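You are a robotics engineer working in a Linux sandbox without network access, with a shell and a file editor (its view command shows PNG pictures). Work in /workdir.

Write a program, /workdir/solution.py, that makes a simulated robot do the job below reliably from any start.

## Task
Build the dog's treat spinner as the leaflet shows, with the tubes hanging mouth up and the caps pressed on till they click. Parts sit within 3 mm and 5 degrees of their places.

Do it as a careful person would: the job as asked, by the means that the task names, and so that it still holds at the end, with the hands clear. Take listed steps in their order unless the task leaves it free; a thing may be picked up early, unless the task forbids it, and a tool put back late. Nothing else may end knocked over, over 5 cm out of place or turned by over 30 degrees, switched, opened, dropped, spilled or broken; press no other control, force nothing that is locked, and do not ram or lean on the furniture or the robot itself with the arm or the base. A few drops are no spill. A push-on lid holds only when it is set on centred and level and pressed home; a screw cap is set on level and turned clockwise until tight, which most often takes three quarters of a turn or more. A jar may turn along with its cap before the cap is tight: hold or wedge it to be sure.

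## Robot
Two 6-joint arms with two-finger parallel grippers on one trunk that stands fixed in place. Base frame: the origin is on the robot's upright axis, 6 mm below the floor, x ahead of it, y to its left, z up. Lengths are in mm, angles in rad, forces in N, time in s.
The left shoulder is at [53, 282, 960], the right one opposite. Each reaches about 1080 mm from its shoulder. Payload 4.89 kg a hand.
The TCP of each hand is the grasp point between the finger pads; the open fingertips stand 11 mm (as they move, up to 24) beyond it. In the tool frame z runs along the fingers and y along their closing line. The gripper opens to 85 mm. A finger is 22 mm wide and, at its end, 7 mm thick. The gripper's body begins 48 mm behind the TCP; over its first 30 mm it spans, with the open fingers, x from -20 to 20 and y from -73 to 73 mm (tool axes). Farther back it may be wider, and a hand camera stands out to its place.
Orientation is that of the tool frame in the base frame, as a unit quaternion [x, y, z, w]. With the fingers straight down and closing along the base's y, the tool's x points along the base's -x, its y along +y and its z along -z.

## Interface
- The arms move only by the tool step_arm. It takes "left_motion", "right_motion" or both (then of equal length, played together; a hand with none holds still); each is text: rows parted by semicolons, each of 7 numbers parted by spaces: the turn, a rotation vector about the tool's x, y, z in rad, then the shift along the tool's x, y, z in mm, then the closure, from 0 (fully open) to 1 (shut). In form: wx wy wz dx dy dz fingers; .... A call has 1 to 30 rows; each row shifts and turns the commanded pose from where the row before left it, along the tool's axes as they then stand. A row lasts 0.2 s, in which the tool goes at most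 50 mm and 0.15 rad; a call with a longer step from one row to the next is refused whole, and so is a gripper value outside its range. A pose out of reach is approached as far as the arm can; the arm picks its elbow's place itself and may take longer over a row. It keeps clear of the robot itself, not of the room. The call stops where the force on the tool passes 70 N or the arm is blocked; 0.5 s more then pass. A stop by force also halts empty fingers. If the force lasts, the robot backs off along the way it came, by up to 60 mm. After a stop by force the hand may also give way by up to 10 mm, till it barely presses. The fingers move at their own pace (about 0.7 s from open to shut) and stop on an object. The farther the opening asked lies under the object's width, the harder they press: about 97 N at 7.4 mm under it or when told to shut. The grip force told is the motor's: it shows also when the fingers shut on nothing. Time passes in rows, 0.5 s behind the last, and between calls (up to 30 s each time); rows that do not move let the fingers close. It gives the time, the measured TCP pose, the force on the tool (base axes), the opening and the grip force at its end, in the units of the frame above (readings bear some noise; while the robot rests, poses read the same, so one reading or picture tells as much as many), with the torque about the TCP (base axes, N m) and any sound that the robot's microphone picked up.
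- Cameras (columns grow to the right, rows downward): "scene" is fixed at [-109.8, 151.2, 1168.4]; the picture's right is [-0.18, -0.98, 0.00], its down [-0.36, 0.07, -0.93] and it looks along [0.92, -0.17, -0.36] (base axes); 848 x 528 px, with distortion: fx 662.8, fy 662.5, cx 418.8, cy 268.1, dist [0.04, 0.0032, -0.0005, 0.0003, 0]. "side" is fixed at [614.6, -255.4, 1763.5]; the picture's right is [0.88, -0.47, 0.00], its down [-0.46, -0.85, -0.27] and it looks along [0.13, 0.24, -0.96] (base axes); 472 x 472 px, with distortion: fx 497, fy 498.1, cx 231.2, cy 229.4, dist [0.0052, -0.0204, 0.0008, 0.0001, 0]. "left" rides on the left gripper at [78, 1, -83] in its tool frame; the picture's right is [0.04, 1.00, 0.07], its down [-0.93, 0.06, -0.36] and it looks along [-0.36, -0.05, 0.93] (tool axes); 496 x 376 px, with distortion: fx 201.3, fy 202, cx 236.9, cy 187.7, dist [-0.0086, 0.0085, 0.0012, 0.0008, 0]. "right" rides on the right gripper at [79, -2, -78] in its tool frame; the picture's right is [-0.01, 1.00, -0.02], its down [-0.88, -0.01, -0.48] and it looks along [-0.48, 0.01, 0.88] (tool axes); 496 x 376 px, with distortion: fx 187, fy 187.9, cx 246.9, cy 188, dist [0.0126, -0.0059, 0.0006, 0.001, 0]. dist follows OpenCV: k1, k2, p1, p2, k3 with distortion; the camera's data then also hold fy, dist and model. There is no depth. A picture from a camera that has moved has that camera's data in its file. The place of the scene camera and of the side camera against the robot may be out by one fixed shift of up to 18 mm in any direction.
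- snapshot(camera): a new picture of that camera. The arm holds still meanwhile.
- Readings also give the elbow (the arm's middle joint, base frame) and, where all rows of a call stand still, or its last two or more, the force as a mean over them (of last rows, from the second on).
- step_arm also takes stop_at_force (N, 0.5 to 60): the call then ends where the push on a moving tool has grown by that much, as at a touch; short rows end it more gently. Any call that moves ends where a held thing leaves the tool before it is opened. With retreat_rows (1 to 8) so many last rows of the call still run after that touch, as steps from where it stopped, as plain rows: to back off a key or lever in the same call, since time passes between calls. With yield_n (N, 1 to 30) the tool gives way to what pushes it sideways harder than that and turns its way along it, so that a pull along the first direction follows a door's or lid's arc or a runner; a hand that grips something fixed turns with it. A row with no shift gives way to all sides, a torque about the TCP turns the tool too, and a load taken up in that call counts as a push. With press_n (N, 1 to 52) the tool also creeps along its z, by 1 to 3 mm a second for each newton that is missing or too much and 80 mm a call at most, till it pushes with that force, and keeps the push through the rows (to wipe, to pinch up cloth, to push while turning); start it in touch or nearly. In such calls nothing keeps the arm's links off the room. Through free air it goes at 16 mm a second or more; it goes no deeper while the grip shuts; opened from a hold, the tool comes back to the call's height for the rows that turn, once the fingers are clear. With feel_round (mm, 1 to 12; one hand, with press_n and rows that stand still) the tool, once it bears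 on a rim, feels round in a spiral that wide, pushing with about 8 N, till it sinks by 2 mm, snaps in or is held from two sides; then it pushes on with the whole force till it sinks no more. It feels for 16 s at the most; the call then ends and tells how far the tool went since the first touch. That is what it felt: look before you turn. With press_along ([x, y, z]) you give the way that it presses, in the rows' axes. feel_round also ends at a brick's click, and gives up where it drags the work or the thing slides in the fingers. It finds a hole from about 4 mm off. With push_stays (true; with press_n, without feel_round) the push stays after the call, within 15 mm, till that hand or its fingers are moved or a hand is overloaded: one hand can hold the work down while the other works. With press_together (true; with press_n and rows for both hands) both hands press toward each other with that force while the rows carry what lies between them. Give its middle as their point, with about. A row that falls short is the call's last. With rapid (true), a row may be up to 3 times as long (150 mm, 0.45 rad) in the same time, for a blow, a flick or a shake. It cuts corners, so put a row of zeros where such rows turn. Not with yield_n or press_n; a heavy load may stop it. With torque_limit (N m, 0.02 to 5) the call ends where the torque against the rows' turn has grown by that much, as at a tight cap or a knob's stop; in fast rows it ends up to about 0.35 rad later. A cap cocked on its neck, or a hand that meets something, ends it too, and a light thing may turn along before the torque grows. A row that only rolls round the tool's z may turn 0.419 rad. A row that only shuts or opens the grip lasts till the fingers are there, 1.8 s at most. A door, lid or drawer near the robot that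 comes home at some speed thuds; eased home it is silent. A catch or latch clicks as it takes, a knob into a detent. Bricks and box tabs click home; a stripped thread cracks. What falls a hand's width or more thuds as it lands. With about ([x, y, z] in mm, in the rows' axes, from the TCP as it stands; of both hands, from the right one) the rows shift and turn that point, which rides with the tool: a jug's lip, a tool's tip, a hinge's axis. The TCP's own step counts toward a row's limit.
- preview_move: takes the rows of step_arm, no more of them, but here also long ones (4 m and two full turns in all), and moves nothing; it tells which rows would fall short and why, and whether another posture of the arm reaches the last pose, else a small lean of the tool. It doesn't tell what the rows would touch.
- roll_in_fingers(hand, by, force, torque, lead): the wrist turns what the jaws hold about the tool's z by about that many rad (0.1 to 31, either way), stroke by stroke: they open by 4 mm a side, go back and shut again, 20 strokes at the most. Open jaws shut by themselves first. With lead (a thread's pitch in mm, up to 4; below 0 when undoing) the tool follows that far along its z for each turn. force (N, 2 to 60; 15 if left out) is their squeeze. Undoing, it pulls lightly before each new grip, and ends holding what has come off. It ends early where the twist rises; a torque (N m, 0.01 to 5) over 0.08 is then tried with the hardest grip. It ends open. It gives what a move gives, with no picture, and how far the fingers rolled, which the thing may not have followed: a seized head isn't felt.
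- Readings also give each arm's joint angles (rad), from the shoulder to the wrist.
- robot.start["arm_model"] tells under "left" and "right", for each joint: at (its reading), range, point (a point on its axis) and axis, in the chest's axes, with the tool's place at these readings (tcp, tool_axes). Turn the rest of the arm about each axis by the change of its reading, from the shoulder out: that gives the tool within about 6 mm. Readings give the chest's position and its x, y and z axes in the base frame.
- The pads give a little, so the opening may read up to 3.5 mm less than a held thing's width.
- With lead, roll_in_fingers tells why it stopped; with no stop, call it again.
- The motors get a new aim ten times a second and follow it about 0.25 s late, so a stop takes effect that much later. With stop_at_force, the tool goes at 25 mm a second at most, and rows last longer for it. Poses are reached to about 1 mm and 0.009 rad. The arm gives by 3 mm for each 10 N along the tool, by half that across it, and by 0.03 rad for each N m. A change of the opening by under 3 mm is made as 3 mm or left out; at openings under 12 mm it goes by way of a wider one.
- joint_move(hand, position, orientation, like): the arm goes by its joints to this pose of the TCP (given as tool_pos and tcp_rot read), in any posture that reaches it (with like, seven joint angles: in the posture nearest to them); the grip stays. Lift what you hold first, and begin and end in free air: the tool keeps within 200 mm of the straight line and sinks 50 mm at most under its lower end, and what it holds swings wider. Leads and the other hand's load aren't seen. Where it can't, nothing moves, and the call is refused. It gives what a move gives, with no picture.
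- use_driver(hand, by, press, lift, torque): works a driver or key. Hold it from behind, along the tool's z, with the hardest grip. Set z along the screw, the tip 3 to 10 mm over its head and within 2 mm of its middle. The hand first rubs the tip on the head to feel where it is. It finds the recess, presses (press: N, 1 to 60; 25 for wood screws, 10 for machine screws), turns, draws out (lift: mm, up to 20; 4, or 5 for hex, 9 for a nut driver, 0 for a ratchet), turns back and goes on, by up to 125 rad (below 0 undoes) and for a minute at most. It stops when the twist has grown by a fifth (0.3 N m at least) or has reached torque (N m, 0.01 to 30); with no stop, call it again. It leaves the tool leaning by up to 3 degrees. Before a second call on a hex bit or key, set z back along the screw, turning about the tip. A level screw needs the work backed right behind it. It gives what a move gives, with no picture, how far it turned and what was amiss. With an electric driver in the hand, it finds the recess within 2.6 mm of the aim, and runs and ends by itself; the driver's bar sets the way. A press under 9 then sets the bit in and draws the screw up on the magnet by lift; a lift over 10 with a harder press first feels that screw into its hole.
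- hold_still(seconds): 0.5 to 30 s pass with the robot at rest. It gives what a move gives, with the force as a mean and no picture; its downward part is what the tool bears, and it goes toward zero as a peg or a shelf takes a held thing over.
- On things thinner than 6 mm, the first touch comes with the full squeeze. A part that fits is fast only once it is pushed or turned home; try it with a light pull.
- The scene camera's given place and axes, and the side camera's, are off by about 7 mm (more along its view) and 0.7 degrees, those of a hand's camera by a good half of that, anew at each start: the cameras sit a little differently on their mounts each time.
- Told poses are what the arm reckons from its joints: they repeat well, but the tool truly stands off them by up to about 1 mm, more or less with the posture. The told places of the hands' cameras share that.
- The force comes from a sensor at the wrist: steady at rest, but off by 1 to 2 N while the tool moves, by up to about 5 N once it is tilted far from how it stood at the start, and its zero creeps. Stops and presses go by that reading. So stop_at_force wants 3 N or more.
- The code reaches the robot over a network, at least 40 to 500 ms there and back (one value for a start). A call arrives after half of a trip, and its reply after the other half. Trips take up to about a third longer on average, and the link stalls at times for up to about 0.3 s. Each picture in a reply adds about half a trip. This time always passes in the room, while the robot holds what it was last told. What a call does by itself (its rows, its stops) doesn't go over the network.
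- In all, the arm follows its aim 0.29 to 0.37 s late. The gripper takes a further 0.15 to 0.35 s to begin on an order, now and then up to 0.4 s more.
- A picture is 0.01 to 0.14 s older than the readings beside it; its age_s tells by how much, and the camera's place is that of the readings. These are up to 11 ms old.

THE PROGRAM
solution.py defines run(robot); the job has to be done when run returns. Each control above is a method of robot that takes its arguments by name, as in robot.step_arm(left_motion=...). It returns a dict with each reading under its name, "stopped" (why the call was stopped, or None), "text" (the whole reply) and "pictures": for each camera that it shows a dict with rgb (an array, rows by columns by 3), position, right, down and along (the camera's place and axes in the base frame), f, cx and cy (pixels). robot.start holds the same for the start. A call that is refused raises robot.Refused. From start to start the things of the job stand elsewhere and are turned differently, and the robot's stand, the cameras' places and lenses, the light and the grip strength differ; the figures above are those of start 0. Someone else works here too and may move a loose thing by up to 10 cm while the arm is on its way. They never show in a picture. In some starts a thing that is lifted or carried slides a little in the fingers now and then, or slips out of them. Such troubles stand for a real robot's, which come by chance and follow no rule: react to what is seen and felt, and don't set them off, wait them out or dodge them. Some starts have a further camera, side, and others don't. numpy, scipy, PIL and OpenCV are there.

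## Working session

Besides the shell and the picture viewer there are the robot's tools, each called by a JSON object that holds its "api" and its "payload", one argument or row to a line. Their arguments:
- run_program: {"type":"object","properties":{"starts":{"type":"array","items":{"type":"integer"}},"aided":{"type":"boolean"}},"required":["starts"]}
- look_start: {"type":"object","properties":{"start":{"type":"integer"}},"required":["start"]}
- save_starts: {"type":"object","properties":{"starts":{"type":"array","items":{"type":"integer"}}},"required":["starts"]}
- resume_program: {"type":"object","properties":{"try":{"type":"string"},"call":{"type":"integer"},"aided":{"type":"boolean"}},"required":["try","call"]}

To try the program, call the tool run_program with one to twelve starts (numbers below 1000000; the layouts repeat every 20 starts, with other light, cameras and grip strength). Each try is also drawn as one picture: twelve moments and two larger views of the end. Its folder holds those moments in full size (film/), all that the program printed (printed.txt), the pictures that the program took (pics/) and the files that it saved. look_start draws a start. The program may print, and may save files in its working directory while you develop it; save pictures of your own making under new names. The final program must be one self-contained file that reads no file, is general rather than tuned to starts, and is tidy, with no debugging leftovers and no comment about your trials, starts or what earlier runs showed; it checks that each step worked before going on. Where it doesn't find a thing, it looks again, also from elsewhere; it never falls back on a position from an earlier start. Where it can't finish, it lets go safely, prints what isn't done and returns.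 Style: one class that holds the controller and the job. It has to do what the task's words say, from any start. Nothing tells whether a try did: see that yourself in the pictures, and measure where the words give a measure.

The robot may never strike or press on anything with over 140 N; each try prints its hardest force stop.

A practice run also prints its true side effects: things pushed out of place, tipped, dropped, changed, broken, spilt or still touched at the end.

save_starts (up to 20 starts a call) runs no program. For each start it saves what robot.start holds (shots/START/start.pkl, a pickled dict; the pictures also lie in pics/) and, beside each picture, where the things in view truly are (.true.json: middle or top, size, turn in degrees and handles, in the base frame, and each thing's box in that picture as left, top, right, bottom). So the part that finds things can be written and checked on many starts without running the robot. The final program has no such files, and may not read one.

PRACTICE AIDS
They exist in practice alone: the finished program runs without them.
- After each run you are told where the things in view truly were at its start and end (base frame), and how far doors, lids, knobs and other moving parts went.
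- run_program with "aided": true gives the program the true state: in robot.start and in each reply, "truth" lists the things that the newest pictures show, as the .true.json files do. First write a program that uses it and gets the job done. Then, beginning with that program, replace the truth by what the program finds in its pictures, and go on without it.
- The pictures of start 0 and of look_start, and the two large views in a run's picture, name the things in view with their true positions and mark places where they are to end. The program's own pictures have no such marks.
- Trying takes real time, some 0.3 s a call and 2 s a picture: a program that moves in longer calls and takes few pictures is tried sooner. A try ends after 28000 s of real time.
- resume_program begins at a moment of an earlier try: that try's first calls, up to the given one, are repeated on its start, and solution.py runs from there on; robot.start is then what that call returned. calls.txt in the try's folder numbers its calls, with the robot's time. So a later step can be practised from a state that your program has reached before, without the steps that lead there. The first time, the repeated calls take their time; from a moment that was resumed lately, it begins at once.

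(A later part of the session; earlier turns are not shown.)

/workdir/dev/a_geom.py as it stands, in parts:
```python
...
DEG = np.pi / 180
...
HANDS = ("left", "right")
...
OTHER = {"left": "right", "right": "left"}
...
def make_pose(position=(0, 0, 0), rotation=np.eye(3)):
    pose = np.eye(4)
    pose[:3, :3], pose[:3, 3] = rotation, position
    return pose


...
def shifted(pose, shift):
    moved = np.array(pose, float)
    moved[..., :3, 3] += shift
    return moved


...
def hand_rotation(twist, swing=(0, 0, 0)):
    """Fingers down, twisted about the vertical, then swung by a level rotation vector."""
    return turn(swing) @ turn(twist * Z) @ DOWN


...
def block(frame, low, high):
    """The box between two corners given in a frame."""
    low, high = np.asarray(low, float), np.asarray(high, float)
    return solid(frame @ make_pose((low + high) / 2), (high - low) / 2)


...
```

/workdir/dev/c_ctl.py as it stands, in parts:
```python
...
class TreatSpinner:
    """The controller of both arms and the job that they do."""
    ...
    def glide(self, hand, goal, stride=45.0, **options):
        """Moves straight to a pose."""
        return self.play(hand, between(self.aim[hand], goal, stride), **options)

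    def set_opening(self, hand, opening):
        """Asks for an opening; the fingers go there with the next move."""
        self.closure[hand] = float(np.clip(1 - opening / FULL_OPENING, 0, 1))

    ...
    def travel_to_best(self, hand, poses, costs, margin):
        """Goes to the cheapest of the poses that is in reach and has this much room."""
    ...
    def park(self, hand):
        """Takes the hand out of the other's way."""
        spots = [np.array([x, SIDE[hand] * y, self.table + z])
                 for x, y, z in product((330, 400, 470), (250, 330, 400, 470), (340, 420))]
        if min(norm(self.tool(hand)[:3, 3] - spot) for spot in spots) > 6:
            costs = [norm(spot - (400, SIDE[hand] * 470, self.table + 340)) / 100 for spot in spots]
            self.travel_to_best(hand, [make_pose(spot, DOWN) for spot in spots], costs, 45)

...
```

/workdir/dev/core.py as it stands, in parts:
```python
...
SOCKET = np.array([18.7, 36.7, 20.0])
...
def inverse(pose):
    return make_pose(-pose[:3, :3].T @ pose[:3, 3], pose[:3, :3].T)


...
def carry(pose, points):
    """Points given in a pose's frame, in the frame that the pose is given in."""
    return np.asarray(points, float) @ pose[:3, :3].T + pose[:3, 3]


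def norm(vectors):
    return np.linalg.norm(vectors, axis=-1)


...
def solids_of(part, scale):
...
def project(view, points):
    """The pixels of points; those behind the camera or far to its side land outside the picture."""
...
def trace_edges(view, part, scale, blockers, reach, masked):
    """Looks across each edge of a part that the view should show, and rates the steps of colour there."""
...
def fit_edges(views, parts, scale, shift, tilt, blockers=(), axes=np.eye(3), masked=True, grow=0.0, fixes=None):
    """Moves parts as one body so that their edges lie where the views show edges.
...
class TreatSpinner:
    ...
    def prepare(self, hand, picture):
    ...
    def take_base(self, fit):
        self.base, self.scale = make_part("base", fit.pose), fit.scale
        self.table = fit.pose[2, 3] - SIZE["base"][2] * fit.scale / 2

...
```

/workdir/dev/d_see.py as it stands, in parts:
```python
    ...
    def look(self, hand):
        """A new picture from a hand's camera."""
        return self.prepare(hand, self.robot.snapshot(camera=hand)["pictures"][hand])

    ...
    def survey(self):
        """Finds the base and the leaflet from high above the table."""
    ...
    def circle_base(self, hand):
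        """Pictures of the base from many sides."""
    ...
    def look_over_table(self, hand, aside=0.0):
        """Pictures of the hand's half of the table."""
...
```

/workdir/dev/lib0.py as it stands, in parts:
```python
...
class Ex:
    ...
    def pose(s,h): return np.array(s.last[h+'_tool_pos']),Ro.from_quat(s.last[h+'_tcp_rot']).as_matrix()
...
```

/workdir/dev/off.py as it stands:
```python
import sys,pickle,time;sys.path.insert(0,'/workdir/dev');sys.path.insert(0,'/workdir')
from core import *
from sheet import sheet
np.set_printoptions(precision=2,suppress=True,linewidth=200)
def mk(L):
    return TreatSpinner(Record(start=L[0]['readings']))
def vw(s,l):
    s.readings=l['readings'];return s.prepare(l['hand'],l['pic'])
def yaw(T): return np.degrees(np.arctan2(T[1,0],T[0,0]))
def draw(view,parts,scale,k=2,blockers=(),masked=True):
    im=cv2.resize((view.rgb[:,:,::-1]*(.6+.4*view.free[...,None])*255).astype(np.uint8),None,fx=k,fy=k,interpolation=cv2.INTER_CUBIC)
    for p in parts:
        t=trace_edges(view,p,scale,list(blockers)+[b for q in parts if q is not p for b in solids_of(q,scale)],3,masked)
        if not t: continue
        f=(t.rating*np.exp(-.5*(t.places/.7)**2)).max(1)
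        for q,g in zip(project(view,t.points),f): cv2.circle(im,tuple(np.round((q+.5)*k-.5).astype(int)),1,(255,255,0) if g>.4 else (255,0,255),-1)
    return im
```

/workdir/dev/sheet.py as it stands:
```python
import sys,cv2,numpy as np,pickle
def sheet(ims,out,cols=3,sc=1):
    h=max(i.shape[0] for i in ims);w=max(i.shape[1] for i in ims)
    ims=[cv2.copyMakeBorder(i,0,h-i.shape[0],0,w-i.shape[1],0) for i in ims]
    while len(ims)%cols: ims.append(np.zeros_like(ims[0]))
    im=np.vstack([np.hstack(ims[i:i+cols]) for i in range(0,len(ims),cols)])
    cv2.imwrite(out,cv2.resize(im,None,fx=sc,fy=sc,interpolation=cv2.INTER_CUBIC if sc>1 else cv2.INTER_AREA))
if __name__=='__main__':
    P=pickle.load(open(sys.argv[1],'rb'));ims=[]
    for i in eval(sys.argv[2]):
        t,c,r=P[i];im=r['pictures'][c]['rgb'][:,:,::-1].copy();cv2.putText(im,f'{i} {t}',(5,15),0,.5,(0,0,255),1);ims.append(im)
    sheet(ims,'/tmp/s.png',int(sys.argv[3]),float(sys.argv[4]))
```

```bash
cd /workdir && df -h . | tail -1; du -sh runs/*; ls runs/006_start0/pics | head -12; ls runs/006_start0/pics | wc -l; python3 -c "
import pickle,cv2,glob,numpy as np
L=pickle.load(open('runs/006_start0/log.pkl','rb'));print(len(L))
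F=sorted(glob.glob('runs/006_start0/pics/*.png'));print(len(F))
for f in F[:8]:
    im=cv2.imread(f)[:,:,::-1];print(f,[i for i,l in enumerate(L) if l['pic']['rgb'].shape==im.shape and (l['pic']['rgb']==im).all()])
print({k:v for k,v in L[5]['pic'].items() if k!='rgb'})
print(L[5]['readings'])
for t in L[2]['truth']+L[3]['truth']: print(t)
"; head -5 runs/006_start0/calls.txt | cut -c1-200; sed -n 40,90p runs/005_start18/printed.txt | cut -c1-330
```

```text
/dev/vda        252G  1.7G   80G   3% /
28M	runs/003_start18
14M	runs/004_start18
53M	runs/005_start18
27M	runs/006_start0
9.7M	runs/006_start3
000_left.json
000_left.png
000_right.json
000_right.png
000_scene.json
000_scene.png
000_side.json
000_side.png
001_left.json
001_left.png
002_right.json
002_right.png
56
24
28
runs/006_start0/pics/000_left.png []
runs/006_start0/pics/000_right.png []
runs/006_start0/pics/000_scene.png []
runs/006_start0/pics/000_side.png []
runs/006_start0/pics/001_left.png [0]
runs/006_start0/pics/002_right.png [1]
runs/006_start0/pics/007_left.png [2]
runs/006_start0/pics/008_right.png [3]
{'position': array([ 512.5,   66.3, 1081. ]), 'right': array([-0.0409,  0.997 , -0.0665]), 'down': array([0.932, 0.062, 0.357]), 'along': array([ 0.36  , -0.0473, -0.9317]), 'f': 201.3, 'cx': 236.9, 'cy': 187.7, 'fy': 202.0, 'dist': array([-0.0086,  0.0085,  0.0012,  0.0008,  0.    ]), 'model': 'radial', 'age_s': 0.078}
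{'stopped': None, 't': 11.0, 'left_tool_pos': [591.2, 66.9, 997.7], 'left_tcp_rot': [0.0, 1.0, 0.002, -0.001], 'left_contact_force': [-0.3, 0.3, -0.2], 'left_ft_torque': [-0.05, -0.03, 0.01], 'left_grip_width': 85.3, 'left_grip_force': 0.0, 'left_joint angles': [0.377, 0.361, 0.0, 1.513, 1.871, 1.574, 0.377], 'left_elbow': [197.1, 358.1, 1357.1], 'right_tool_pos': [400.4, -469.4, 1086.0], 'right_tcp_rot': [-0.001, 1.0, -0.001, 0.0], 'right_contact_force': [-0.3, -0.2, 0.3], 'right_ft_torque': [0.03, -0.03, -0.01], 'right_grip_width': 85.3, 'right_grip_force': 0.0, 'right_joint angles': [-0.543, -0.424, 0.0, 2.046, 1.621, 1.573, -0.545], 'right_elbow': [-86.1, -323.1, 1347.1], "left joints allow a turn about the tool's z of": [3.316, -2.618], 'chest position': [0.1, -0.0, 960.0], 'chest axes': [[1.0, -0.0001, 0.0], [0.0001, 1.0, -0.0001], [0.0, 0.0001, 1.0]]}
{'name': 'spinner base', 'centre': [766.0, 63.0, 762.0], 'size': [293.0, 123.0, 31.0], 'yaw': -44.0, 'tilt': 0, 'foot_top_z': [746.0, 777.0]}
{'name': 'forked post', 'centre': [503.0, 64.0, 755.0], 'size': [17.0, 34.0, 104.0], 'yaw': 38.0, 'tilt': 90, 'foot_top_z': [746.0, 763.0]}
{'name': 'forked post', 'centre': [470.0, 234.0, 755.0], 'size': [17.0, 34.0, 104.0], 'yaw': 28.0, 'tilt': 90, 'foot_top_z': [746.0, 763.0]}
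{'name': 'forked post', 'centre': [615.0, 184.0, 755.0], 'size': [17.0, 34.0, 104.0], 'yaw': 56.0, 'tilt': 90, 'foot_top_z': [746.0, 763.0]}
{'name': 'forked post', 'centre': [521.0, 167.0, 755.0], 'size': [17.0, 34.0, 104.0], 'yaw': 37.0, 'tilt': 90, 'foot_top_z': [746.0, 763.0]}
{'name': 'treat tube', 'centre': [988.0, -251.0, 785.0], 'size': [72.0, 43.0, 77.0], 'yaw': -51.0, 'tilt': 0, 'foot_top_z': [746.0, 824.0]}
{'name': 'treat tube', 'centre': [959.0, -140.0, 785.0], 'size': [72.0, 43.0, 77.0], 'yaw': 30.0, 'tilt': 0, 'foot_top_z': [746.0, 824.0]}
{'name': 'treat tube', 'centre': [911.0, -342.0, 785.0], 'size': [72.0, 43.0, 77.0], 'yaw': -100.0, 'tilt': 0, 'foot_top_z': [746.0, 824.0]}
{'name': 'keeper cap', 'centre': [671.0, -36.0, 755.0], 'size': [23.0, 40.0, 17.0], 'yaw': -24.0, 'tilt': 0, 'foot_top_z': [746.0, 763.0]}
{'name': 'keeper cap', 'centre': [547.0, 28.0, 755.0], 'size': [23.0, 40.0, 17.0], 'yaw': -28.0, 'tilt': 0, 'foot_top_z': [746.0, 763.0]}
{'name': 'keeper cap', 'centre': [833.0, -265.0, 755.0], 'size': [23.0, 40.0, 17.0], 'yaw': -2.0, 'tilt': 0, 'foot_top_z': [746.0, 763.0]}
{'name': 'keeper cap', 'centre': [691.0, -154.0, 755.0], 'size': [23.0, 40.0, 17.0], 'yaw': -70.0, 'tilt': 0, 'foot_top_z': [746.0, 763.0]}
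{'name': 'leaflet', 'centre': [848.0, 280.0, 879.0], 'size': [420.0, 193.0, 265.0], 'yaw': -42.0, 'tilt': 0, 'foot_top_z': [746.0, 1012.0]}
{'name': 'spinner base', 'centre': [766.0, 63.0, 762.0], 'size': [293.0, 123.0, 31.0], 'yaw': -44.0, 'tilt': 0, 'foot_top_z': [746.0, 777.0]}
{'name': 'forked post', 'centre': [503.0, 64.0, 755.0], 'size': [17.0, 34.0, 104.0], 'yaw': 38.0, 'tilt': 90, 'foot_top_z': [746.0, 763.0]}
{'name': 'forked post', 'centre': [470.0, 234.0, 755.0], 'size': [17.0, 34.0, 104.0], 'yaw': 28.0, 'tilt': 90, 'foot_top_z': [746.0, 763.0]}
{'name': 'forked post', 'centre': [615.0, 184.0, 755.0], 'size': [17.0, 34.0, 104.0], 'yaw': 56.0, 'tilt': 90, 'foot_top_z': [746.0, 763.0]}
{'name': 'forked post', 'centre': [521.0, 167.0, 755.0], 'size': [17.0, 34.0, 104.0], 'yaw': 37.0, 'tilt': 90, 'foot_top_z': [746.0, 763.0]}
{'name': 'treat tube', 'centre': [988.0, -251.0, 785.0], 'size': [72.0, 43.0, 77.0], 'yaw': -51.0, 'tilt': 0, 'foot_top_z': [746.0, 824.0]}
{'name': 'treat tube', 'centre': [959.0, -140.0, 785.0], 'size': [72.0, 43.0, 77.0], 'yaw': 30.0, 'tilt': 0, 'foot_top_z': [746.0, 824.0]}
{'name': 'treat tube', 'centre': [911.0, -342.0, 785.0], 'size': [72.0, 43.0, 77.0], 'yaw': -100.0, 'tilt': 0, 'foot_top_z': [746.0, 824.0]}
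{'name': 'keeper cap', 'centre': [671.0, -36.0, 755.0], 'size': [23.0, 40.0, 17.0], 'yaw': -24.0, 'tilt': 0, 'foot_top_z': [746.0, 763.0]}
{'name': 'keeper cap', 'centre': [547.0, 28.0, 755.0], 'size': [23.0, 40.0, 17.0], 'yaw': -28.0, 'tilt': 0, 'foot_top_z': [746.0, 763.0]}
{'name': 'keeper cap', 'centre': [833.0, -265.0, 755.0], 'size': [23.0, 40.0, 17.0], 'yaw': -2.0, 'tilt': 0, 'foot_top_z': [746.0, 763.0]}
{'name': 'keeper cap', 'centre': [691.0, -154.0, 755.0], 'size': [23.0, 40.0, 17.0], 'yaw': -70.0, 'tilt': 0, 'foot_top_z': [746.0, 763.0]}
{'name': 'leaflet', 'centre': [848.0, 280.0, 879.0], 'size': [420.0, 193.0, 265.0], 'yaw': -42.0, 'tilt': 0, 'foot_top_z': [746.0, 1012.0]}
1 0.1 s snapshot
2 0.2 s snapshot
3 1.2 s step_arm
4 2.5 s step_arm
5 3.4 s step_arm
{'name': 'forked post', 'centre': [811.0, -38.0, 818.0], 'size': [19.0, 38.0, 115.0], 'yaw': -83.0, 'tilt': 0, 'foot_top_z': [761.0, 875.0]}
open 116.3 [810.4, -29.1, 804.0] err [0.2 0.3 0.1] [-0.003  0.003  0.   ] F [-1.3, 0.0, 0.9] T [0.14, -0.15, 0.15] w 59.6 0.1  
 117.7 [809.7, -32.5, 863.0] err [ -0.5  -3.1 -20.9] [0.024 0.008 0.   ] F [-1.5, 0.2, 0.9] T [0.12, -0.17, 0.16] w 59.6 0.1  
{'name': 'forked post', 'centre': [812.0, -38.0, 818.0], 'size': [19.0, 38.0, 115.0], 'yaw': -83.0, 'tilt': 0, 'foot_top_z': [761.0, 875.0]}
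 121.6 [599.1, 343.8, 987.5] err [-0.9 -6.2 -9.5] [ 0.02   0.    -0.002] F [0.1, -0.5, -0.4] T [0.08, 0.02, 0.0] w 59.6 0.1  
 124.1 [638.0, -258.9, 932.4] err [ 0.   0.1 -0.6] [-0.001 -0.002  0.003] F [-1.0, 0.0, 1.0] T [-0.02, -0.13, 0.01] w 72.0 0.0  
 126.1 [638.2, -259.0, 883.3] err [0.2 0.  0.3] [ 0.003 -0.003 -0.001] F [-0.4, -0.1, 0.0] T [0.01, -0.05, 0.02] w 72.4 0.1  
 127.8 [638.4, -259.1, 857.8] err [ 0.4 -0.1 -0.2] [ 0.001 -0.002 -0.001] F [-0.7, 0.2, 0.3] T [-0.04, -0.08, 0.02] w 72.4 0.0  
 129.8 [638.3, -258.9, 832.6] err [ 0.3  0.1 -0.4] [ 0.003 -0.003 -0.001] F [-0.6, -0.1, 0.5] T [0.01, -0.07, 0.03] w 72.0 0.1  
grip 132.2 [638.4, -259.0, 832.9] err [ 0.4  0.  -0.1] [ 0.003 -0.003 -0.001] F [-0.7, 0.0, 0.3] T [0.02, -0.08, 0.02] w 48.0 19.7  
 133.9 [637.7, -259.5, 983.1] err [-0.3 -0.5  0.1] [ 0.001 -0.002 -0.001] F [-0.7, 0.1, -0.4] T [-0.03, -0.1, 0.0] w 48.0 20.0  
 137.9 [816.3, -81.0, 984.8] err [ 0.1 -1.3 -0.2] [-0.001  0.001 -0.006] F [-0.5, 0.4, -0.7] T [-0.07, -0.07, 0.01] w 48.0 19.3  
 143.3 [816.3, -79.9, 909.0] err [ 0.1 -0.2 -1. ] [-0.001  0.001 -0.006] F [-0.4, -0.3, 0.0] T [0.04, -0.06, 0.03] w 48.0 19.2  
tube in 148.2 [816.4, -79.9, 881.8] err [ 0.2 -0.2 11.8] [-0.001  0.001 -0.006] F [-0.7, 0.1, 1.1] T [-0.02, -0.08, 0.02] w 48.0 19.8 ['stopped in row 17 (right hand): TOUCH'] 
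{'name': 'treat tube', 'centre': [816.0, -80.0, 839.0], 'size': [80.0, 48.0, 86.0], 'yaw': -83.0, 'tilt': 0, 'foot_top_z': [796.0, 882.0]}
feel 166.3 [816.1, -77.6, 881.8] err [-0.3  2.3  0. ] [ 0.    -0.006 -0.003] F [-0.4, -1.2, 4.2] T [-0.03, -0.03, 0.07] w 48.0 20.1 ['the right tool went since the first touch: [-0.6, 1.9, -0.1]'] ['the right tool went since the first touch']
 168.5 [816.1, -77.8, 881.8] err [ 0.  -0.2  0. ] [-0.001  0.001 -0.   ] F [-0.3, 0.2, -0.3] T [-0.04, -0.05, 0.02] w 72.0 0.1  
 169.9 [816.2, -76.9, 959.3] err [ 0.1  0.7 -2.5] [-0.003 -0.     0.007] F [-0.3, 0.5, -0.1] T [-0.09, -0.05, 0.01] w 72.4 0.1  
{'name': 'treat tube', 'centre': [816.0, -78.0, 839.0], 'size': [80.0, 48.0, 86.0], 'yaw': -83.0, 'tilt': 0, 'foot_top_z': [796.0, 882.0]}
 173.7 [766.4, -221.2, 939.4] err [ 1.4  1.8 -2.6] [0.004 0.004 0.015] F [-0.1, -0.1, 0.0] T [0.01, -0.01, 0.01] w 59.2 0.1  
 176.7 [765.8, -222.6, 829.5] err [ 0.8  0.4 -2.5] [0.004 0.004 0.012] F [-0.3, 0.0, 0.4] T [-0.02, -0.05, 0.01] w 59.2 0.1  
 178.4 [765.2, -222.8, 794.2] err [ 0.2  0.2 -2.8] [0.003 0.006 0.012] F [-0.3, 0.4, 0.4] T [-0.07, -0.03, 0.02] w 59.2 0.1  
 180.3 [765.2, -222.5, 769.4] err [ 0.2  0.5 -2.6] [0.003 0.006 0.012] F [-0.2, -0.5, -0.4] T [0.06, -0.03, 0.03] w 59.2 0.1  
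grip 182.5 [765.2, -222.6, 769.7] err [ 0.2  0.4 -2.3] [0.003 0.003 0.007] F [0.1, 0.1, 0.2] T [-0.03, 0.02, 0.03] w 44.8 20.0  
 184.3 [765.8, -222.5, 939.8] err [ 0.8  0.5 -2.2] [0.003 0.006 0.007] F [-0.1, -0.1, 0.0] T [0.01, -0.02, 0.01] w 44.8 19.7  
 186.0 [821.5, -119.9, 941.5] err [ 0.3  1.2 -3.5] [0.001 0.001 0.009] F [-0.3, -0.1, 0.1] T [0.0, -0.05, 0.0] w 44.8 20.1  
cap above 187.7 [821.2, -120.1, 904.1] err [-0.   1.  -1.9] [0.003 0.    0.009] F [-0.1, 0.1, 0.3] T [-0.01, 0.0, 0.02] w 44.8 19.6  
cap in 190.5 [821.4, -120.1, 897.9] err [ 0.2  1.  16.9] [0.001 0.001 0.009] F [-0.4, -0.1, 1.3] T [-0.01, -0.02, 0.02] w 44.8 19.8 ['stopped in row 7 (right hand): TOUCH'] 
{'name': 'keeper cap', 'centre': [821.0, -120.0, 885.0], 'size': [26.0, 45.0, 19.0], 'yaw': 98.0, 'tilt': 0, 'foot_top_z': [875.0, 894.0]}
feel 195.6 [822.4, -119.0, 889.8] err [ 1.   1.1 -8.1] [-0.007  0.001  0.   ] F [-0.7, 0.2, 1.2] T [-0.03, -0.07, 0.02] w 44.8 19.5 ['the right tool went since the first touch: [1.1, 0.8, -8.1]', 'heard: snap', 'stopped in row 6 (right hand): it sank and bears again, or is held from two sides; the commanded pose is now the measu
{'name': 'keeper cap', 'centre': [822.0, -119.0, 877.0], 'size': [26.0, 45.0, 19.0], 'yaw': 98.0, 'tilt': 1, 'foot_top_z': [867.0, 886.0]}
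press 199.8 [822.4, -118.8, 855.4] err [  0.    0.2 -34.4] [-0.001 -0.004 -0.003] F [-11.2, -3.4, 49.1] T [-0.22, 0.51, -0.02] w 46.4 16.5  
{'name': 'keeper cap', 'centre': [822.0, -120.0, 876.0], 'size': [26.0, 45.0, 19.0], 'yaw': 97.0, 'tilt': 0, 'foot_top_z': [867.0, 886.0]}
 203.0 [822.8, -119.4, 856.0] err [ 0.4 -0.6  0.6] [0.004 0.01  0.003] F [-0.5, 0.1, -0.2] T [-0.03, -0.07, 0.02] w 60.0 0.0  
 204.2 [822.6, -119.4, 867.6] err [  0.2  -0.6 -27.8] [0.007 0.002 0.003] F [-0.3, -0.4, -0.7] T [0.03, -0.05, 0.01] w 60.0 0.1  
 206.3 [822.5, -119.5, 868.5] err [  0.1  -0.7 -26.9] [0.007 0.002 0.003] F [-0.1, 0.1, -0.2] T [-0.04, -0.01, 0.0] w 44.0 20.0  
{'name': 'keeper cap', 'centre': [823.0, -120.0, 877.0], 'size': [26.0, 45.0, 19.0], 'yaw': 97.0, 'tilt': 0, 'foot_top_z': [867.0, 886.0]}
touch 208.4 [822.5, -119.5, 868.5] err [ 0.1 -0.7 13.1] [0.007 0.002 0.003] F [-0.5, 0.1, 0.6] T [-0.02, -0.05, 0.0] w 44.0 20.3 ['stopped in row 3 (right hand): TOUCH'] 
press 211.1 [822.5, -119.3, 868.4] err [ 0.   0.2 -0.1] [ 0.    -0.003 -0.003] F [-2.5, -0.7, 9.3] T [-0.05, 0.02, -0.01] w 44.0 19.7  
press 213.9 [822.7, -119.2, 867.2] err [ 0.2  0.1 -1.2] [ 0.003 -0.003  0.003] F [-4.0, 0.5, 19.8] T [-0.02, 0.07, 0.02] w 44.0 19.8  
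press 216.7 [823.2, -119.1, 854.8] err [  0.5   0.1 -12.4] [-0.008 -0.003 -0.003] F [-7.5, -1.3, 34.3] T [-0.12, 0.02, -0.02] w 46.8 16.2  
press 219.4 [826.2, -118.8, 853.9] err [ 3.   0.3 -0.9] [ 0.003 -0.027  0.   ] F [-3.1, -1.4, 48.4] T [-0.03, -0.55, 0.0] w 48.0 16.0  
 221.4 [824.9, -119.8, 895.5] err [ -1.3  -1.  -28.4] [ 0.    0.04 -0.  ] F [-0.3, 0.5, -0.7] T [-0.09, -0.04, 0.01] w 59.6 0.1  
{'name': 'keeper cap', 'centre': [822.0, -121.0, 876.0], 'size': [26.0, 45.0, 19.0], 'yaw': 97.0, 'tilt': 0, 'foot_top_z': [867.0, 886.0]} {'name': 'forked post', 'centre': [822.0, -121.0, 818.0], 'size': [19.0, 38.0, 115.0], 'yaw': -83.0, 'tilt': 0, 'foot_top_z': [761.0, 875.0]}
 225.1 [625.4, -69.1, 921.1] err [ -0.6  -1.1 -20.9] [-0.003  0.033  0.004] F [-0.1, 0.3, -0.2] T [-0.05, 0.0, 0.0] w 59.6 0.1  
 227.2 [621.2, -69.6, 810.7] err [ -4.8  -1.6 -21.3] [-0.004  0.038  0.005] F [-0.4, 0.4, 0.1] T [-0.06, -0.05, 0.02] w 59.6 0.0  
 228.9 [620.2, -69.1, 776.4] err [ -5.8  -1.1 -20.6] [-0.004  0.038  0.005] F [0.1, -0.1, 0.1] T [0.01, 0.03, 0.02] w 59.6 0.1  
 230.7 [620.4, -69.4, 767.1] err [-5.6 -1.4 -4.9] [-0.003  0.033  0.005] F [-0.5, 0.0, 1.1] T [-0.03, -0.12, 0.02] w 59.6 0.3 ['stopped in row 4 (right hand): TOUCH'] 
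grip 232.9 [620.4, -69.8, 769.9] err [ 0.  -0.4  2.8] [-0.001 -0.006 -0.004] F [-0.7, -2.7, 7.1] T [-0.08, -0.15, -0.07] w 44.8 19.7  
 234.6 [620.2, -70.1, 936.8] err [-0.2 -0.7 -0.3] [-0.001  0.004 -0.002] F [-0.6, -0.2, -0.5] T [0.03, -0.09, 0.0] w 44.8 19.8  
 236.6 [811.5, -39.6, 944.3] err [ 0.4 -1.2 -0.7] [ 0.002  0.009 -0.006] F [-0.6, -0.3, -0.3] T [0.03, -0.09, 0.01] w 44.8 19.5  
```

```bash
cd /workdir && cat > dev/z_log.py <<'EOF'


# ---- development logging (not in the final file)
import sys as _sys, pickle as _pickle, copy as _copy, time as _time
_run = run
class _Log:
    def __init__(s, robot):
        s._r = robot; s.Refused = robot.Refused; s.log = []
        s.start = s._note('start', {}, robot.start, None, [])
    def _note(s, name, kw, r, state, stack):
        e = dict(name=name, kw=kw, reply={k: v for k, v in r.items() if k not in ('pictures', 'truth')}, truth=r.get('truth'), state=state, stack=stack,
                 pics={c: {k: v for k, v in p.items() if k != 'rgb'} for c, p in (r.get('pictures') or {}).items()})
        s.log.append(e)
        return {k: v for k, v in r.items() if k != 'truth'}
    def __getattr__(s, name):
        def call(**kw):
            f = _sys._getframe(1); me = f.f_locals.get('self'); stack = []
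            while f and f.f_code.co_name != 'run': stack.append(f.f_code.co_name); f = f.f_back
            state = _pickle.dumps({k: v for k, v in vars(me).items() if k not in ('robot', 'readings')} | {'readings': {k: v for k, v in me.readings.items() if k != 'pictures'}})
            return s._note(name, kw, getattr(s._r, name)(**kw), state, stack)
        return call
def run(robot):
    r = _Log(robot); t = _time.process_time()
    try: _run(r)
    finally:
        _pickle.dump(r.log, open('log.pkl', 'wb')); print('cpu', round(_time.process_time() - t), 'calls', len(r.log))
EOF
cat > dev/build.sh <<'EOF'
#!/bin/bash
# build.sh [dev|final] [job file]
cd /workdir
JOB=${2:-"dev/e_plan.py dev/f_job.py"}
{ cat dev/a_geom.py; echo; echo; cat dev/b_vis.py; echo; echo; cat dev/c_ctl.py; for f in dev/d_see.py $JOB; do echo; cat $f; done; } | cat -s > /tmp/all.py
python3 - <<'PY'
import re
s=open('/tmp/all.py').read()
s=re.sub(r'\n\n(?=(def |class |@|# -----))','\n\n\n',s)
s=re.sub(r'(\n# -----[^\n]*)\n\n\n',r'\1\n\n',s)
open('/workdir/dev/core.py','w').write(s.rstrip()+'\n')
PY
if [ "$1" = final ]; then cp dev/core.py solution.py; elif [ "$1" = dev ]; then cat dev/core.py dev/z_log.py > solution.py; fi
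python3 -m py_compile dev/core.py && wc -l dev/core.py
EOF
chmod +x dev/build.sh
cat > dev/collect2.py <<'EOF'
    def assembly(self): return [self.base]

def run(robot):
    s=TreatSpinner(robot);s.survey()
    s.clutter=[block(s.leaflet,(-400,-480,0),(250,0,35)),block(s.leaflet,(200,-480,0),(900,0,90))]
    for h in HANDS:
        s.park(OTHER[h]);s.look_over_table(h);s.circle_base(h)
        s.set_opening(h,0)
        side=s.base.pose[:3,1]*(-1 if s.base.pose[0,1]>0 else 1)
        p=s.base.pose[:3,3]+16*Z+40*side;c=s.clutter;s.clutter=[]
        s.travel_to_best(h,[make_pose(p+50*Z,hand_rotation(0,-a*DEG*Y)) for a in(0,15,30)],[0,1,2],-100)
        s.glide(h,shifted(s.aim[h],-40*Z),1.5,stop_at_force=4);s.look(h)
        s.glide(h,shifted(s.aim[h],100*Z));s.set_opening(h,86);s.clutter=c
EOF
dev/build.sh dev dev/collect2.py
```

```text
849 dev/core.py
```

{"api": "run_program", "payload": {
  "starts": [1,3,10,12,14,7],
  "aided": true
}}

```text
start 1: the program ran to its end; ended at 76 s after 46 calls; force stops 0; side effects: none; picture: runs/007_start1/film.png
truly, at the start (base frame, mm): spinner base middle [721.0, 86.0, 756.0], turned 12.0 degrees; forked post middle [627.0, 248.0, 749.0], turned -1.0 degrees; forked post middle [627.0, 346.0, 749.0], turned 48.0 degrees; forked post middle [768.0, 205.0, 749.0], turned 5.0 degrees; forked post middle [774.0, 348.0, 749.0], turned -12.0 degrees; treat tube middle [822.0, -90.0, 780.0], turned 23.0 degrees; treat tube middle [667.0, -259.0, 780.0], turned 174.0 degrees; treat tube middle [866.0, -263.0, 780.0], turned 95.0 degrees; keeper cap middle [581.0, -112.0, 749.0], turned 130.0 degrees; keeper cap middle [647.0, -185.0, 749.0], turned -150.0 degrees; keeper cap middle [565.0, 190.0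, 749.0], turned -30.0 degrees; keeper cap middle [776.0, -180.0, 749.0], turned -170.0 degrees; paw balm tin middle [750.0, -394.0, 755.0], turned -101.0 degrees; puppy chews box middle [676.0, -482.0, 757.0], turned -67.0 degrees
truly, at the end (base frame, mm): spinner base middle [721.0, 86.0, 756.0], turned 12.0 degrees; forked post middle [627.0, 248.0, 749.0], turned -1.0 degrees; forked post middle [627.0, 346.0, 749.0], turned 48.0 degrees; forked post middle [768.0, 205.0, 749.0], turned 5.0 degrees; forked post middle [774.0, 348.0, 749.0], turned -12.0 degrees; treat tube middle [822.0, -90.0, 780.0], turned 23.0 degrees; treat tube middle [667.0, -259.0, 780.0], turned 174.0 degrees; treat tube middle [866.0, -263.0, 780.0], turned 95.0 degrees; keeper cap middle [581.0, -112.0, 749.0], turned 130.0 degrees; keeper cap middle [647.0, -185.0, 749.0], turned -150.0 degrees; keeper cap middle [565.0, 190.0, 749.0], turned -30.0 degrees; keeper cap middle [776.0, -180.0, 749.0], turned -170.0 degrees; leaflet middle [989.0, 161.0, 873.0], turned -85.0 degrees
cpu 2 calls 47

start 3: the program ran to its end; ended at 92 s after 46 calls; force stops 0; side effects: none; picture: runs/007_start3/film.png
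truly, at the start (base frame, mm): spinner base middle [921.0, 80.0, 752.0], turned -97.0 degrees; forked post middle [781.0, 268.0, 745.0], turned -7.0 degrees; forked post middle [791.0, 362.0, 745.0], turned -29.0 degrees; forked post middle [922.0, 290.0, 745.0], turned -19.0 degrees; forked post middle [960.0, 374.0, 745.0], turned -15.0 degrees; treat tube middle [960.0, -187.0, 776.0], turned 53.0 degrees; treat tube middle [709.0, -274.0, 776.0], turned 80.0 degrees; treat tube middle [846.0, -211.0, 776.0], turned 151.0 degrees; keeper cap middle [780.0, 129.0, 745.0], turned -100.0 degrees; keeper cap middle [805.0, 201.0, 745.0], turned 117.0 degrees; keeper cap middle [789.0, -28.0, 745.0], turned -34.0 degrees; keeper cap middle [681.0, 123.0, 745.0], turned 21.0 degrees; paw balm tin middle [786.0, -306.0, 751.0], turned -126.0 degrees; puppy chews box middle [714.0, -468.0, 753.0], turned -134.0 degrees; ear wipes box middle [872.0, -354.0, 749.0], turned -103.0 degrees
truly, at the end (base frame, mm): spinner base middle [921.0, 80.0, 752.0], turned -97.0 degrees; forked post middle [781.0, 268.0, 745.0], turned -7.0 degrees; forked post middle [791.0, 362.0, 745.0], turned -29.0 degrees; forked post middle [922.0, 290.0, 745.0], turned -19.0 degrees; forked post middle [960.0, 374.0, 745.0], turned -15.0 degrees; treat tube middle [960.0, -187.0, 776.0], turned 53.0 degrees; treat tube middle [709.0, -274.0, 776.0], turned 80.0 degrees; treat tube middle [846.0, -211.0, 776.0], turned 151.0 degrees; keeper cap middle [780.0, 129.0, 745.0], turned -100.0 degrees; keeper cap middle [805.0, 201.0, 745.0], turned 117.0 degrees; keeper cap middle [789.0, -28.0, 745.0], turned -34.0 degrees; keeper cap middle [681.0, 123.0, 745.0], turned 21.0 degrees; leaflet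 middle [1129.0, 196.0, 869.0], turned -92.0 degrees; paw balm tin middle [786.0, -306.0, 751.0], turned -126.0 degrees; leaflet middle [1112.0, -257.0, 869.0], turned 88.0 degrees
truly, parts that move: kitchen scale tare button slides from 0 (shut) to 2 (open) mm: -0 at the start, -0 to -0 on the way, -0 at the end
cpu 3 calls 47

start 10: the program ran to its end; ended at 72 s after 46 calls; force stops 0; side effects: none; picture: runs/007_start10/film.png
truly, at the start (base frame, mm): 
truly, at the end (base frame, mm): spinner base middle [800.0, 29.0, 764.0], turned -96.0 degrees; forked post middle [668.0, 245.0, 757.0], turned -15.0 degrees; forked post middle [663.0, 364.0, 757.0], turned 12.0 degrees; forked post middle [799.0, 236.0, 757.0], turned 8.0 degrees; forked post middle [830.0, 364.0, 757.0], turned 3.0 degrees; treat tube middle [794.0, -318.0, 788.0], turned 144.0 degrees; treat tube middle [813.0, -217.0, 788.0], turned 64.0 degrees; treat tube middle [703.0, -219.0, 788.0], turned 118.0 degrees; keeper cap middle [593.0, -103.0, 757.0], turned 90.0 degrees; keeper cap middle [646.0, 116.0, 757.0], turned -98.0 degrees; keeper cap middle [655.0, -20.0, 757.0], turned -27.0 degrees; keeper cap middle [711.0, -310.0, 757.0], turned -117.0 degrees; leaflet middle [1005.0, 143.0, 881.0], turned -91.0 degrees; leaflet middle [1014.0, -285.0, 881.0], turned 89.0 degrees; paw balm tin middle [691.0, -380.0, 764.0], turned -72.0 degrees
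cpu 2 calls 47

start 12: the program ran to its end; ended at 78 s after 46 calls; force stops 0; side effects: none; picture: runs/007_start12/film.png
truly, at the start (base frame, mm): 
truly, at the end (base frame, mm): spinner base middle [782.0, -103.0, 754.0], turned -92.0 degrees; forked post middle [600.0, 103.0, 747.0], turned -1.0 degrees; forked post middle [626.0, 201.0, 747.0], turned -8.0 degrees; forked post middle [767.0, 108.0, 747.0], turned -13.0 degrees; forked post middle [766.0, 204.0, 747.0], turned -21.0 degrees; treat tube middle [517.0, -346.0, 778.0], turned 176.0 degrees; treat tube middle [707.0, -392.0, 778.0], turned -177.0 degrees; treat tube middle [792.0, -362.0, 778.0], turned -94.0 degrees; keeper cap middle [743.0, 308.0, 747.0], turned -72.0 degrees; keeper cap middle [611.0, -378.0, 747.0], turned -2.0 degrees; keeper cap middle [632.0, -434.0, 747.0], turned -81.0 degrees; keeper cap middle [557.0, -254.0, 747.0], turned -26.0 degrees; leaflet middle [985.0, -25.0, 871.0], turned -96.0 degrees; leaflet middle [944.0, -448.0, 871.0], turned 84.0 degrees; ear wipes box middle [736.0, -511.0, 751.0], turned -61.0 degrees
cpu 2 calls 47

start 14: the program ran to its end; ended at 83 s after 46 calls; force stops 0; side effects: none; picture: runs/007_start14/film.png
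truly, at the start (base frame, mm): spinner base middle [913.0, 32.0, 754.0], turned 94.0 degrees; forked post middle [752.0, 217.0, 746.0], turned -2.0 degrees; forked post middle [762.0, 361.0, 746.0], turned -2.0 degrees; forked post middle [896.0, 252.0, 746.0], turned 8.0 degrees; forked post middle [926.0, 347.0, 746.0], turned -15.0 degrees; treat tube middle [700.0, -292.0, 780.0], turned 147.0 degrees; treat tube middle [928.0, -282.0, 780.0], turned 66.0 degrees; treat tube middle [816.0, -182.0, 780.0], turned 167.0 degrees; keeper cap middle [690.0, -160.0, 746.0], turned -130.0 degrees; keeper cap middle [691.0, -1.0, 746.0], turned 171.0 degrees; keeper cap middle [745.0, -126.0, 746.0], turned 69.0 degrees; keeper cap middle [847.0, -271.0, 746.0], turned -116.0 degrees; paw balm tin middle [723.0, -407.0, 751.0], turned -115.0 degrees; puppy chews box middle [699.0, -543.0, 753.0], turned -120.0 degrees; ear wipes box middle [840.0, -451.0, 750.0], turned -100.0 degrees; kitten pate tin middle [836.0, -552.0, 753.0], turned -72.0 degrees
truly, at the end (base frame, mm): spinner base middle [913.0, 32.0, 754.0], turned 94.0 degrees; forked post middle [752.0, 217.0, 746.0], turned -2.0 degrees; forked post middle [762.0, 361.0, 746.0], turned -2.0 degrees; forked post middle [896.0, 252.0, 746.0], turned 8.0 degrees; forked post middle [926.0, 347.0, 746.0], turned -15.0 degrees; treat tube middle [700.0, -292.0, 780.0], turned 147.0 degrees; treat tube middle [928.0, -282.0, 780.0], turned 66.0 degrees; treat tube middle [816.0, -182.0, 780.0], turned 167.0 degrees; keeper cap middle [690.0, -160.0, 746.0], turned -130.0 degrees; keeper cap middle [691.0, -1.0, 746.0], turned 171.0 degrees; keeper cap middle [745.0, -126.0, 746.0], turned 69.0 degrees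; keeper cap middle [847.0, -271.0, 746.0], turned -116.0 degrees; leaflet middle [1129.0, 129.0, 869.0], turned -96.0 degrees; leaflet middle [1098.0, -325.0, 869.0], turned 85.0 degrees
cpu 2 calls 47

start 7: the program ran to its end; ended at 73 s after 46 calls; force stops 0; side effects: none; picture: runs/007_start7/film.png
truly, at the start (base frame, mm): spinner base middle [880.0, -119.0, 759.0], turned -98.0 degrees; forked post middle [762.0, 130.0, 752.0], turned 3.0 degrees; forked post middle [729.0, 220.0, 752.0], turned 29.0 degrees; forked post middle [880.0, 84.0, 752.0], turned -4.0 degrees; forked post middle [877.0, 220.0, 752.0], turned -14.0 degrees; treat tube middle [900.0, -460.0, 783.0], turned -146.0 degrees; treat tube middle [773.0, -372.0, 783.0], turned 126.0 degrees; treat tube middle [882.0, -342.0, 783.0], turned 116.0 degrees; keeper cap middle [693.0, -257.0, 752.0], turned -75.0 degrees; keeper cap middle [753.0, -55.0, 752.0], turned -44.0 degrees; keeper cap middle [701.0, 59.0, 752.0], turned 103.0 degrees; keeper cap middle [667.0, -341.0, 752.0], turned -34.0 degrees
truly, at the end (base frame, mm): spinner base middle [880.0, -119.0, 759.0], turned -98.0 degrees; forked post middle [762.0, 130.0, 752.0], turned 3.0 degrees; forked post middle [729.0, 220.0, 752.0], turned 29.0 degrees; forked post middle [880.0, 84.0, 752.0], turned -4.0 degrees; forked post middle [877.0, 220.0, 752.0], turned -14.0 degrees; treat tube middle [900.0, -460.0, 783.0], turned -146.0 degrees; treat tube middle [773.0, -372.0, 783.0], turned 126.0 degrees; treat tube middle [882.0, -342.0, 783.0], turned 116.0 degrees; keeper cap middle [693.0, -257.0, 752.0], turned -75.0 degrees; keeper cap middle [753.0, -55.0, 752.0], turned -44.0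 degrees; keeper cap middle [701.0, 59.0, 752.0], turned 103.0 degrees; keeper cap middle [667.0, -341.0, 752.0], turned -34.0 degrees; leaflet middle [1089.0, 11.0, 875.0], turned -90.0 degrees; leaflet middle [1090.0, -414.0, 875.0], turned 90.0 degrees; paw balm tin middle [753.0, -499.0, 757.0], turned -87.0 degrees; ear wipes box middle [841.0, -542.0, 775.0], turned -45.0 degrees
cpu 2 calls 47
```

```bash
cd /workdir && cat > dev/off.py <<'EOF'
import sys,pickle,time,glob;sys.path.insert(0,'/workdir/dev');sys.path.insert(0,'/workdir')
from core import *
import core
from sheet import sheet
np.set_printoptions(precision=2,suppress=True,linewidth=200)
def load(run):
    L=pickle.load(open(f'/workdir/runs/{run}/log.pkl','rb'))
    for i,l in enumerate(L): l['run']=run;l['i']=i
    return L
def shots(L,fn=None): return [l for l in L if l['name']=='snapshot' and (fn is None or fn in l['stack'])]
def at(l):
    st=pickle.loads(l['state']);s=TreatSpinner(Record(start=st['readings']));vars(s).update(st);return s
def pic(l):
    c=l['kw']['camera'];return dict(l['pics'][c],rgb=cv2.imread(f"/workdir/runs/{l['run']}/pics/{l['i']:03d}_{c}.png")[:,:,::-1])
def vw(s,l):
    s.readings=pickle.loads(l['state'])['readings'];return s.prepare(l['kw']['camera'],pic(l))
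def things(ls):
    T={}
    for l in ls:
        for t in l['truth'] or []: T[(t['name'],tuple(t['centre']))]=t
    return list(T.values())
NAME={'post':'forked post','cap':'keeper cap','tube':'treat tube','base':'spinner base'}
def err(p,T):
    c=[t for t in T or [] if t['name']==NAME[p.kind]]
    if not c: return np.full(4,np.nan)
    t=min(c,key=lambda t:norm(p.pose[:3,3]-t['centre']))
    a=np.degrees(np.arctan2(p.pose[1,2],p.pose[0,2])) if p.kind=='post' and t['tilt']>45 else yaw(p.pose)
    return np.array([*(p.pose[:3,3]-t['centre']),(a-t['yaw']+90)%180-90])
def yaw(T): return np.degrees(np.arctan2(T[1,0],T[0,0]))
def draw(view,parts,scale,k=2,blockers=(),masked=True):
    im=cv2.resize((view.rgb[:,:,::-1]*(.75+.25*view.free[...,None])*255).astype(np.uint8),None,fx=k,fy=k,interpolation=cv2.INTER_CUBIC)
    for p in parts:
        t=trace_edges(view,p,scale,list(blockers)+[b for q in parts if q is not p for b in solids_of(q,scale)],3,masked)
        if not t: continue
        f=(t.rating*np.exp(-.5*(t.places/.7)**2)).max(1)
        for q,g in zip(project(view,t.points),f): cv2.circle(im,tuple(np.round((q+.5)*k-.5).astype(int)),1,(255,255,0) if g>.4 else (255,0,255),-1)
    return im
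EOF
cat > dev/t5.py <<'EOF'
from off import *
R={}
for r in sorted(glob.glob('/workdir/runs/007*')):
    r=r.split('/')[-1];L=load(r);S=shots(L,'circle_base');s=at(S[0]);t=time.time()
    V=[vw(s,l) for l in S]
    for it in range(2):
        f=fit_edges(V,[s.base],s.scale,(5,5,5) if it==0 else (3,3,3),(0,0,1),grow=.02,fixes=s.camera_fix);s.take_base(f);s.camera_fix=f.fixes
        V=[vw(s,l) for l in S]
    T=things(S);b=[t for t in T if t['name']=='spinner base'][0]
    tz=[]
    for l in L:
        if l['kw'].get('stop_at_force'):
            h=list(l['kw'])[0][:-7];R_=Rotation.from_quat(l['reply'][h+'_tcp_rot']).as_matrix();tz.append(l['reply'][h+'_tool_pos'][2]+23.6*R_[2,2]-11*abs(R_[2,0]))
    print(r,err(s.base,T),'len',round(f.scale*310,1),b['size'],round(f.support,2),'top',round(s.table+33*s.scale,1),np.array(tz),b['foot_top_z'],round(s.table,1),round(time.time()-t,1))
    E=np.array([fit_edges([v],[s.base],s.scale,(2,2,2),(0,0,1)).pose[:3,3]-f.pose[:3,3] for v in V]);print('   per hand',E[:6].mean(0),E[6:].mean(0),'sd',E.std(0))
    pickle.dump(s,open(f'/tmp/{r}.pkl','wb'))
    for v in V:
        tr=trace_edges(v,s.base,s.scale,[],3,True);fit=tr.rating*np.exp(-.5*(tr.places/1.2)**2);c=fit.argmax(1);n=np.arange(len(c))
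        loc=carry(inverse(s.base.pose),tr.points)/s.scale;pull=tr.pull@s.base.pose[:3,:3];eye=carry(inverse(s.base.pose),v.pose[:3,3])/s.scale
        for p,pl,o,g,w in zip(loc,pull,tr.places[n,c],fit[n,c],tr.weight):
            if g<.4 or w<1: continue
            if abs(abs(p[0])-155)<.01 and abs(abs(p[1])-65)<.01: k='vert';d=np.sign(p)*(1,1,0)
            elif abs(abs(p[0])-155)<.01: k='end'+('top' if p[2]>0 else 'bot');d=np.sign(p)*(1,0,0)
            elif abs(abs(p[1])-65)<.01: k='side'+('top' if p[2]>0 else 'bot');d=np.sign(p)*(0,1,0)
            else:
                j=round(p[0]/80+1.5);q=p[0]-(j-1.5)*80
                if abs(abs(p[1])-SOCKET[1]/2)<.01:k='socky';d=np.sign(p)*(0,1,0)
                else:
                    k='sockx';d=np.sign(q)*X
                    R.setdefault(('pitch',abs(j-1.5)),{}).setdefault(r,[]).append(o/norm(pl)*np.sign(pl[0]*p[0]))
            R.setdefault((k,'faces eye' if (eye-p)@d>0 else 'away'),{}).setdefault(r,[]).append(o/norm(pl)*np.sign(pl@d))
for k in sorted(R,key=str): print(k,np.array([np.median(v) for v in R[k].values()]),sum(map(len,R[k].values())))
EOF
cd dev && python3 t5.py
```

```text
[ WARN:0@0.186] global loadsave.cpp:275 findDecoder imread_('/workdir/runs/007_start1/pics/011_left.png'): can't open/read file: check file path/integrity
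Traceback (most recent call last):
  File "/workdir/dev/t5.py", line 5, in <module>
    V=[vw(s,l) for l in S]
       ~~^^^^^
  File "/workdir/dev/off.py", line 16, in vw
    s.readings=pickle.loads(l['state'])['readings'];return s.prepare(l['kw']['camera'],pic(l))
                                                                                       ~~~^^^
  File "/workdir/dev/off.py", line 14, in pic
    c=l['kw']['camera'];return dict(l['pics'][c],rgb=cv2.imread(f"/workdir/runs/{l['run']}/pics/{l['i']:03d}_{c}.png")[:,:,::-1])
                                                     ~~~~~~~~~~~~~~~~~~~~~~~~~~~~~~~~~~~~~~~~~~~~~~~~~~~~~~~~~~~~~~~~~^^^^^^^^^^
TypeError: 'NoneType' object is not subscriptable
```

```bash
cd /workdir && ls runs/007_start1 runs/007_start1/pics | head -40 | tr '\n' ' '; for d in runs/007*; do ls $d/pics | wc -l; done; du -sh runs/007*
```

```text
runs/007_start1: calls.txt film film.png log.pkl pics printed.txt solution.py  runs/007_start1/pics: 000_left.json 000_left.png 000_right.json 000_right.png 000_scene.json 000_scene.png 000_side.json 000_side.png 003_left.json 003_left.png 004_right.json 004_right.png 008_left.json 008_left.png 010_left.json 010_left.png 013_left.json 013_left.png 015_left.json 015_left.png 018_left.json 018_left.png 020_left.json 020_left.png 023_left.json 023_left.png 025_left.json 025_left.png 029_left.json 029_left.png 48
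48
48
48
48
48
13M	runs/007_start1
13M	runs/007_start10
13M	runs/007_start12
14M	runs/007_start14
13M	runs/007_start3
13M	runs/007_start7
```

```bash
cd /workdir && python3 - <<'EOF'
s=open('dev/z_log.py').read()
s=s.replace("pics={c: {k: v for k, v in p.items() if k != 'rgb'} for","pics={c: {k: v for k, v in p.items() if k != 'rgb'} | {'png': cv2.imencode('.png', p['rgb'])[1]} for")
open('dev/z_log.py','w').write(s)
s=open('dev/off.py').read()
s=s.replace("""    c=l['kw']['camera'];return dict(""","""    c=l['kw']['camera']
    if 'png' in l['pics'][c]: return dict(l['pics'][c],rgb=cv2.imdecode(l['pics'][c]['png'],1))
    return dict(""")
s=s.replace("(fn is None or fn in l['stack'])]","(fn is None or fn in l['stack']) and ('png' in l['pics'][l['kw']['camera']] or glob.glob(f\"/workdir/runs/{l['run']}/pics/{l['i']:03d}_*.png\"))]")
open('dev/off.py','w').write(s)
s=open('dev/t5.py').read()
s=s.replace("print('   per hand',E[:6].mean(0),E[6:].mean(0)","m=np.array([v.camera=='left' for v in V]);print('   per hand',m.sum(),E[m].mean(0),(~m).sum(),E[~m].mean(0)")
open('dev/t5.py','w').write(s)
EOF
cd dev && python3 t5.py
```

```text
007_start1 [  0.76  -4.79 -10.57  -1.95] len 297.0 [302.0, 127.0, 32.0] 0.1 top 761.2 [772.9 772.8] [740.0, 772.0] 729.6 0.3
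   per hand 2 [1.13 0.93 0.74] 1 [-1.5   0.48  4.11] sd [1.53 0.71 2.57]
007_start10 [ 2.27 -7.15 -9.5   2.53] len 301.2 [298.0, 125.0, 32.0] 0.09 top 770.5 [779.6  780.16] [748.0, 780.0] 738.5 0.4
   per hand 2 [ 0.49  1.51 -0.54] 2 [1.01 0.63 0.04] sd [0.67 0.99 1.25]
007_start12 [ 9.88 -0.97 -2.33  0.47] len 285.2 [299.0, 125.0, 32.0] 0.05 top 766.9 [769.5  770.18] [738.0, 770.0] 736.5 0.5
   per hand 2 [ 1.98 -1.65 -2.56] 3 [ 1.12 -0.31  1.65] sd [1.29 2.18 2.78]
007_start14 [-25.11 -19.18   0.39  -1.33] len 304.7 [327.0, 137.0, 35.0] 0.11 top 770.6 [772.38 772.5 ] [737.0, 772.0] 738.2 0.3
   per hand 2 [-0.23  0.55 -0.13] 2 [-1.07  0.03  0.57] sd [1.91 0.27 0.71]
007_start3 [-2.91 -3.02 -0.72  3.39] len 278.7 [305.0, 128.0, 32.0] 0.1 top 766.1 [769.06 768.96] [736.0, 768.0] 736.4 0.4
   per hand 3 [ 2.55 -0.11  0.27] 2 [1.25 0.43 1.31] sd [2.23 0.75 1.46]
007_start7 [-10.32   5.89   1.6    0.5 ] len 312.1 [308.0, 129.0, 33.0] 0.1 top 777.2 [774.26 776.  ] [743.0, 775.0] 744.0 0.3
   per hand 2 [2.82 0.23 0.64] 2 [0.76 0.14 0.19] sd [2.56 0.49 0.94]
('endtop', 'away') [-0.03  0.23  0.12 -0.23 -0.36] 28
('pitch', 0.5) [ 0.12  0.02 -0.18 -0.05 -0.13  0.01] 184
('pitch', 1.5) [-0.25  0.06 -0.04 -0.04  0.19  0.02] 144
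('sidebot', 'faces eye') [0.21 0.05 0.65 0.73] 6
('sidetop', 'away') [ 0.22 -0.01 -0.16 -0.05  0.16  0.  ] 76
('sidetop', 'faces eye') [-0.08  0.29 -0.03 -0.01  0.06] 13
('sockx', 'away') [-0.03 -0.04 -0.04 -0.08  0.01 -0.04] 145
('sockx', 'faces eye') [ 0.07 -0.06  0.12  0.03 -0.03  0.  ] 183
('socky', 'away') [ 0.01  0.22 -0.01  0.25  0.16  0.08] 106
('socky', 'faces eye') [-0.   -0.    0.02 -0.2   0.32 -1.26] 58
('vert', 'away') [-0.14 -0.39  0.05] 13
```

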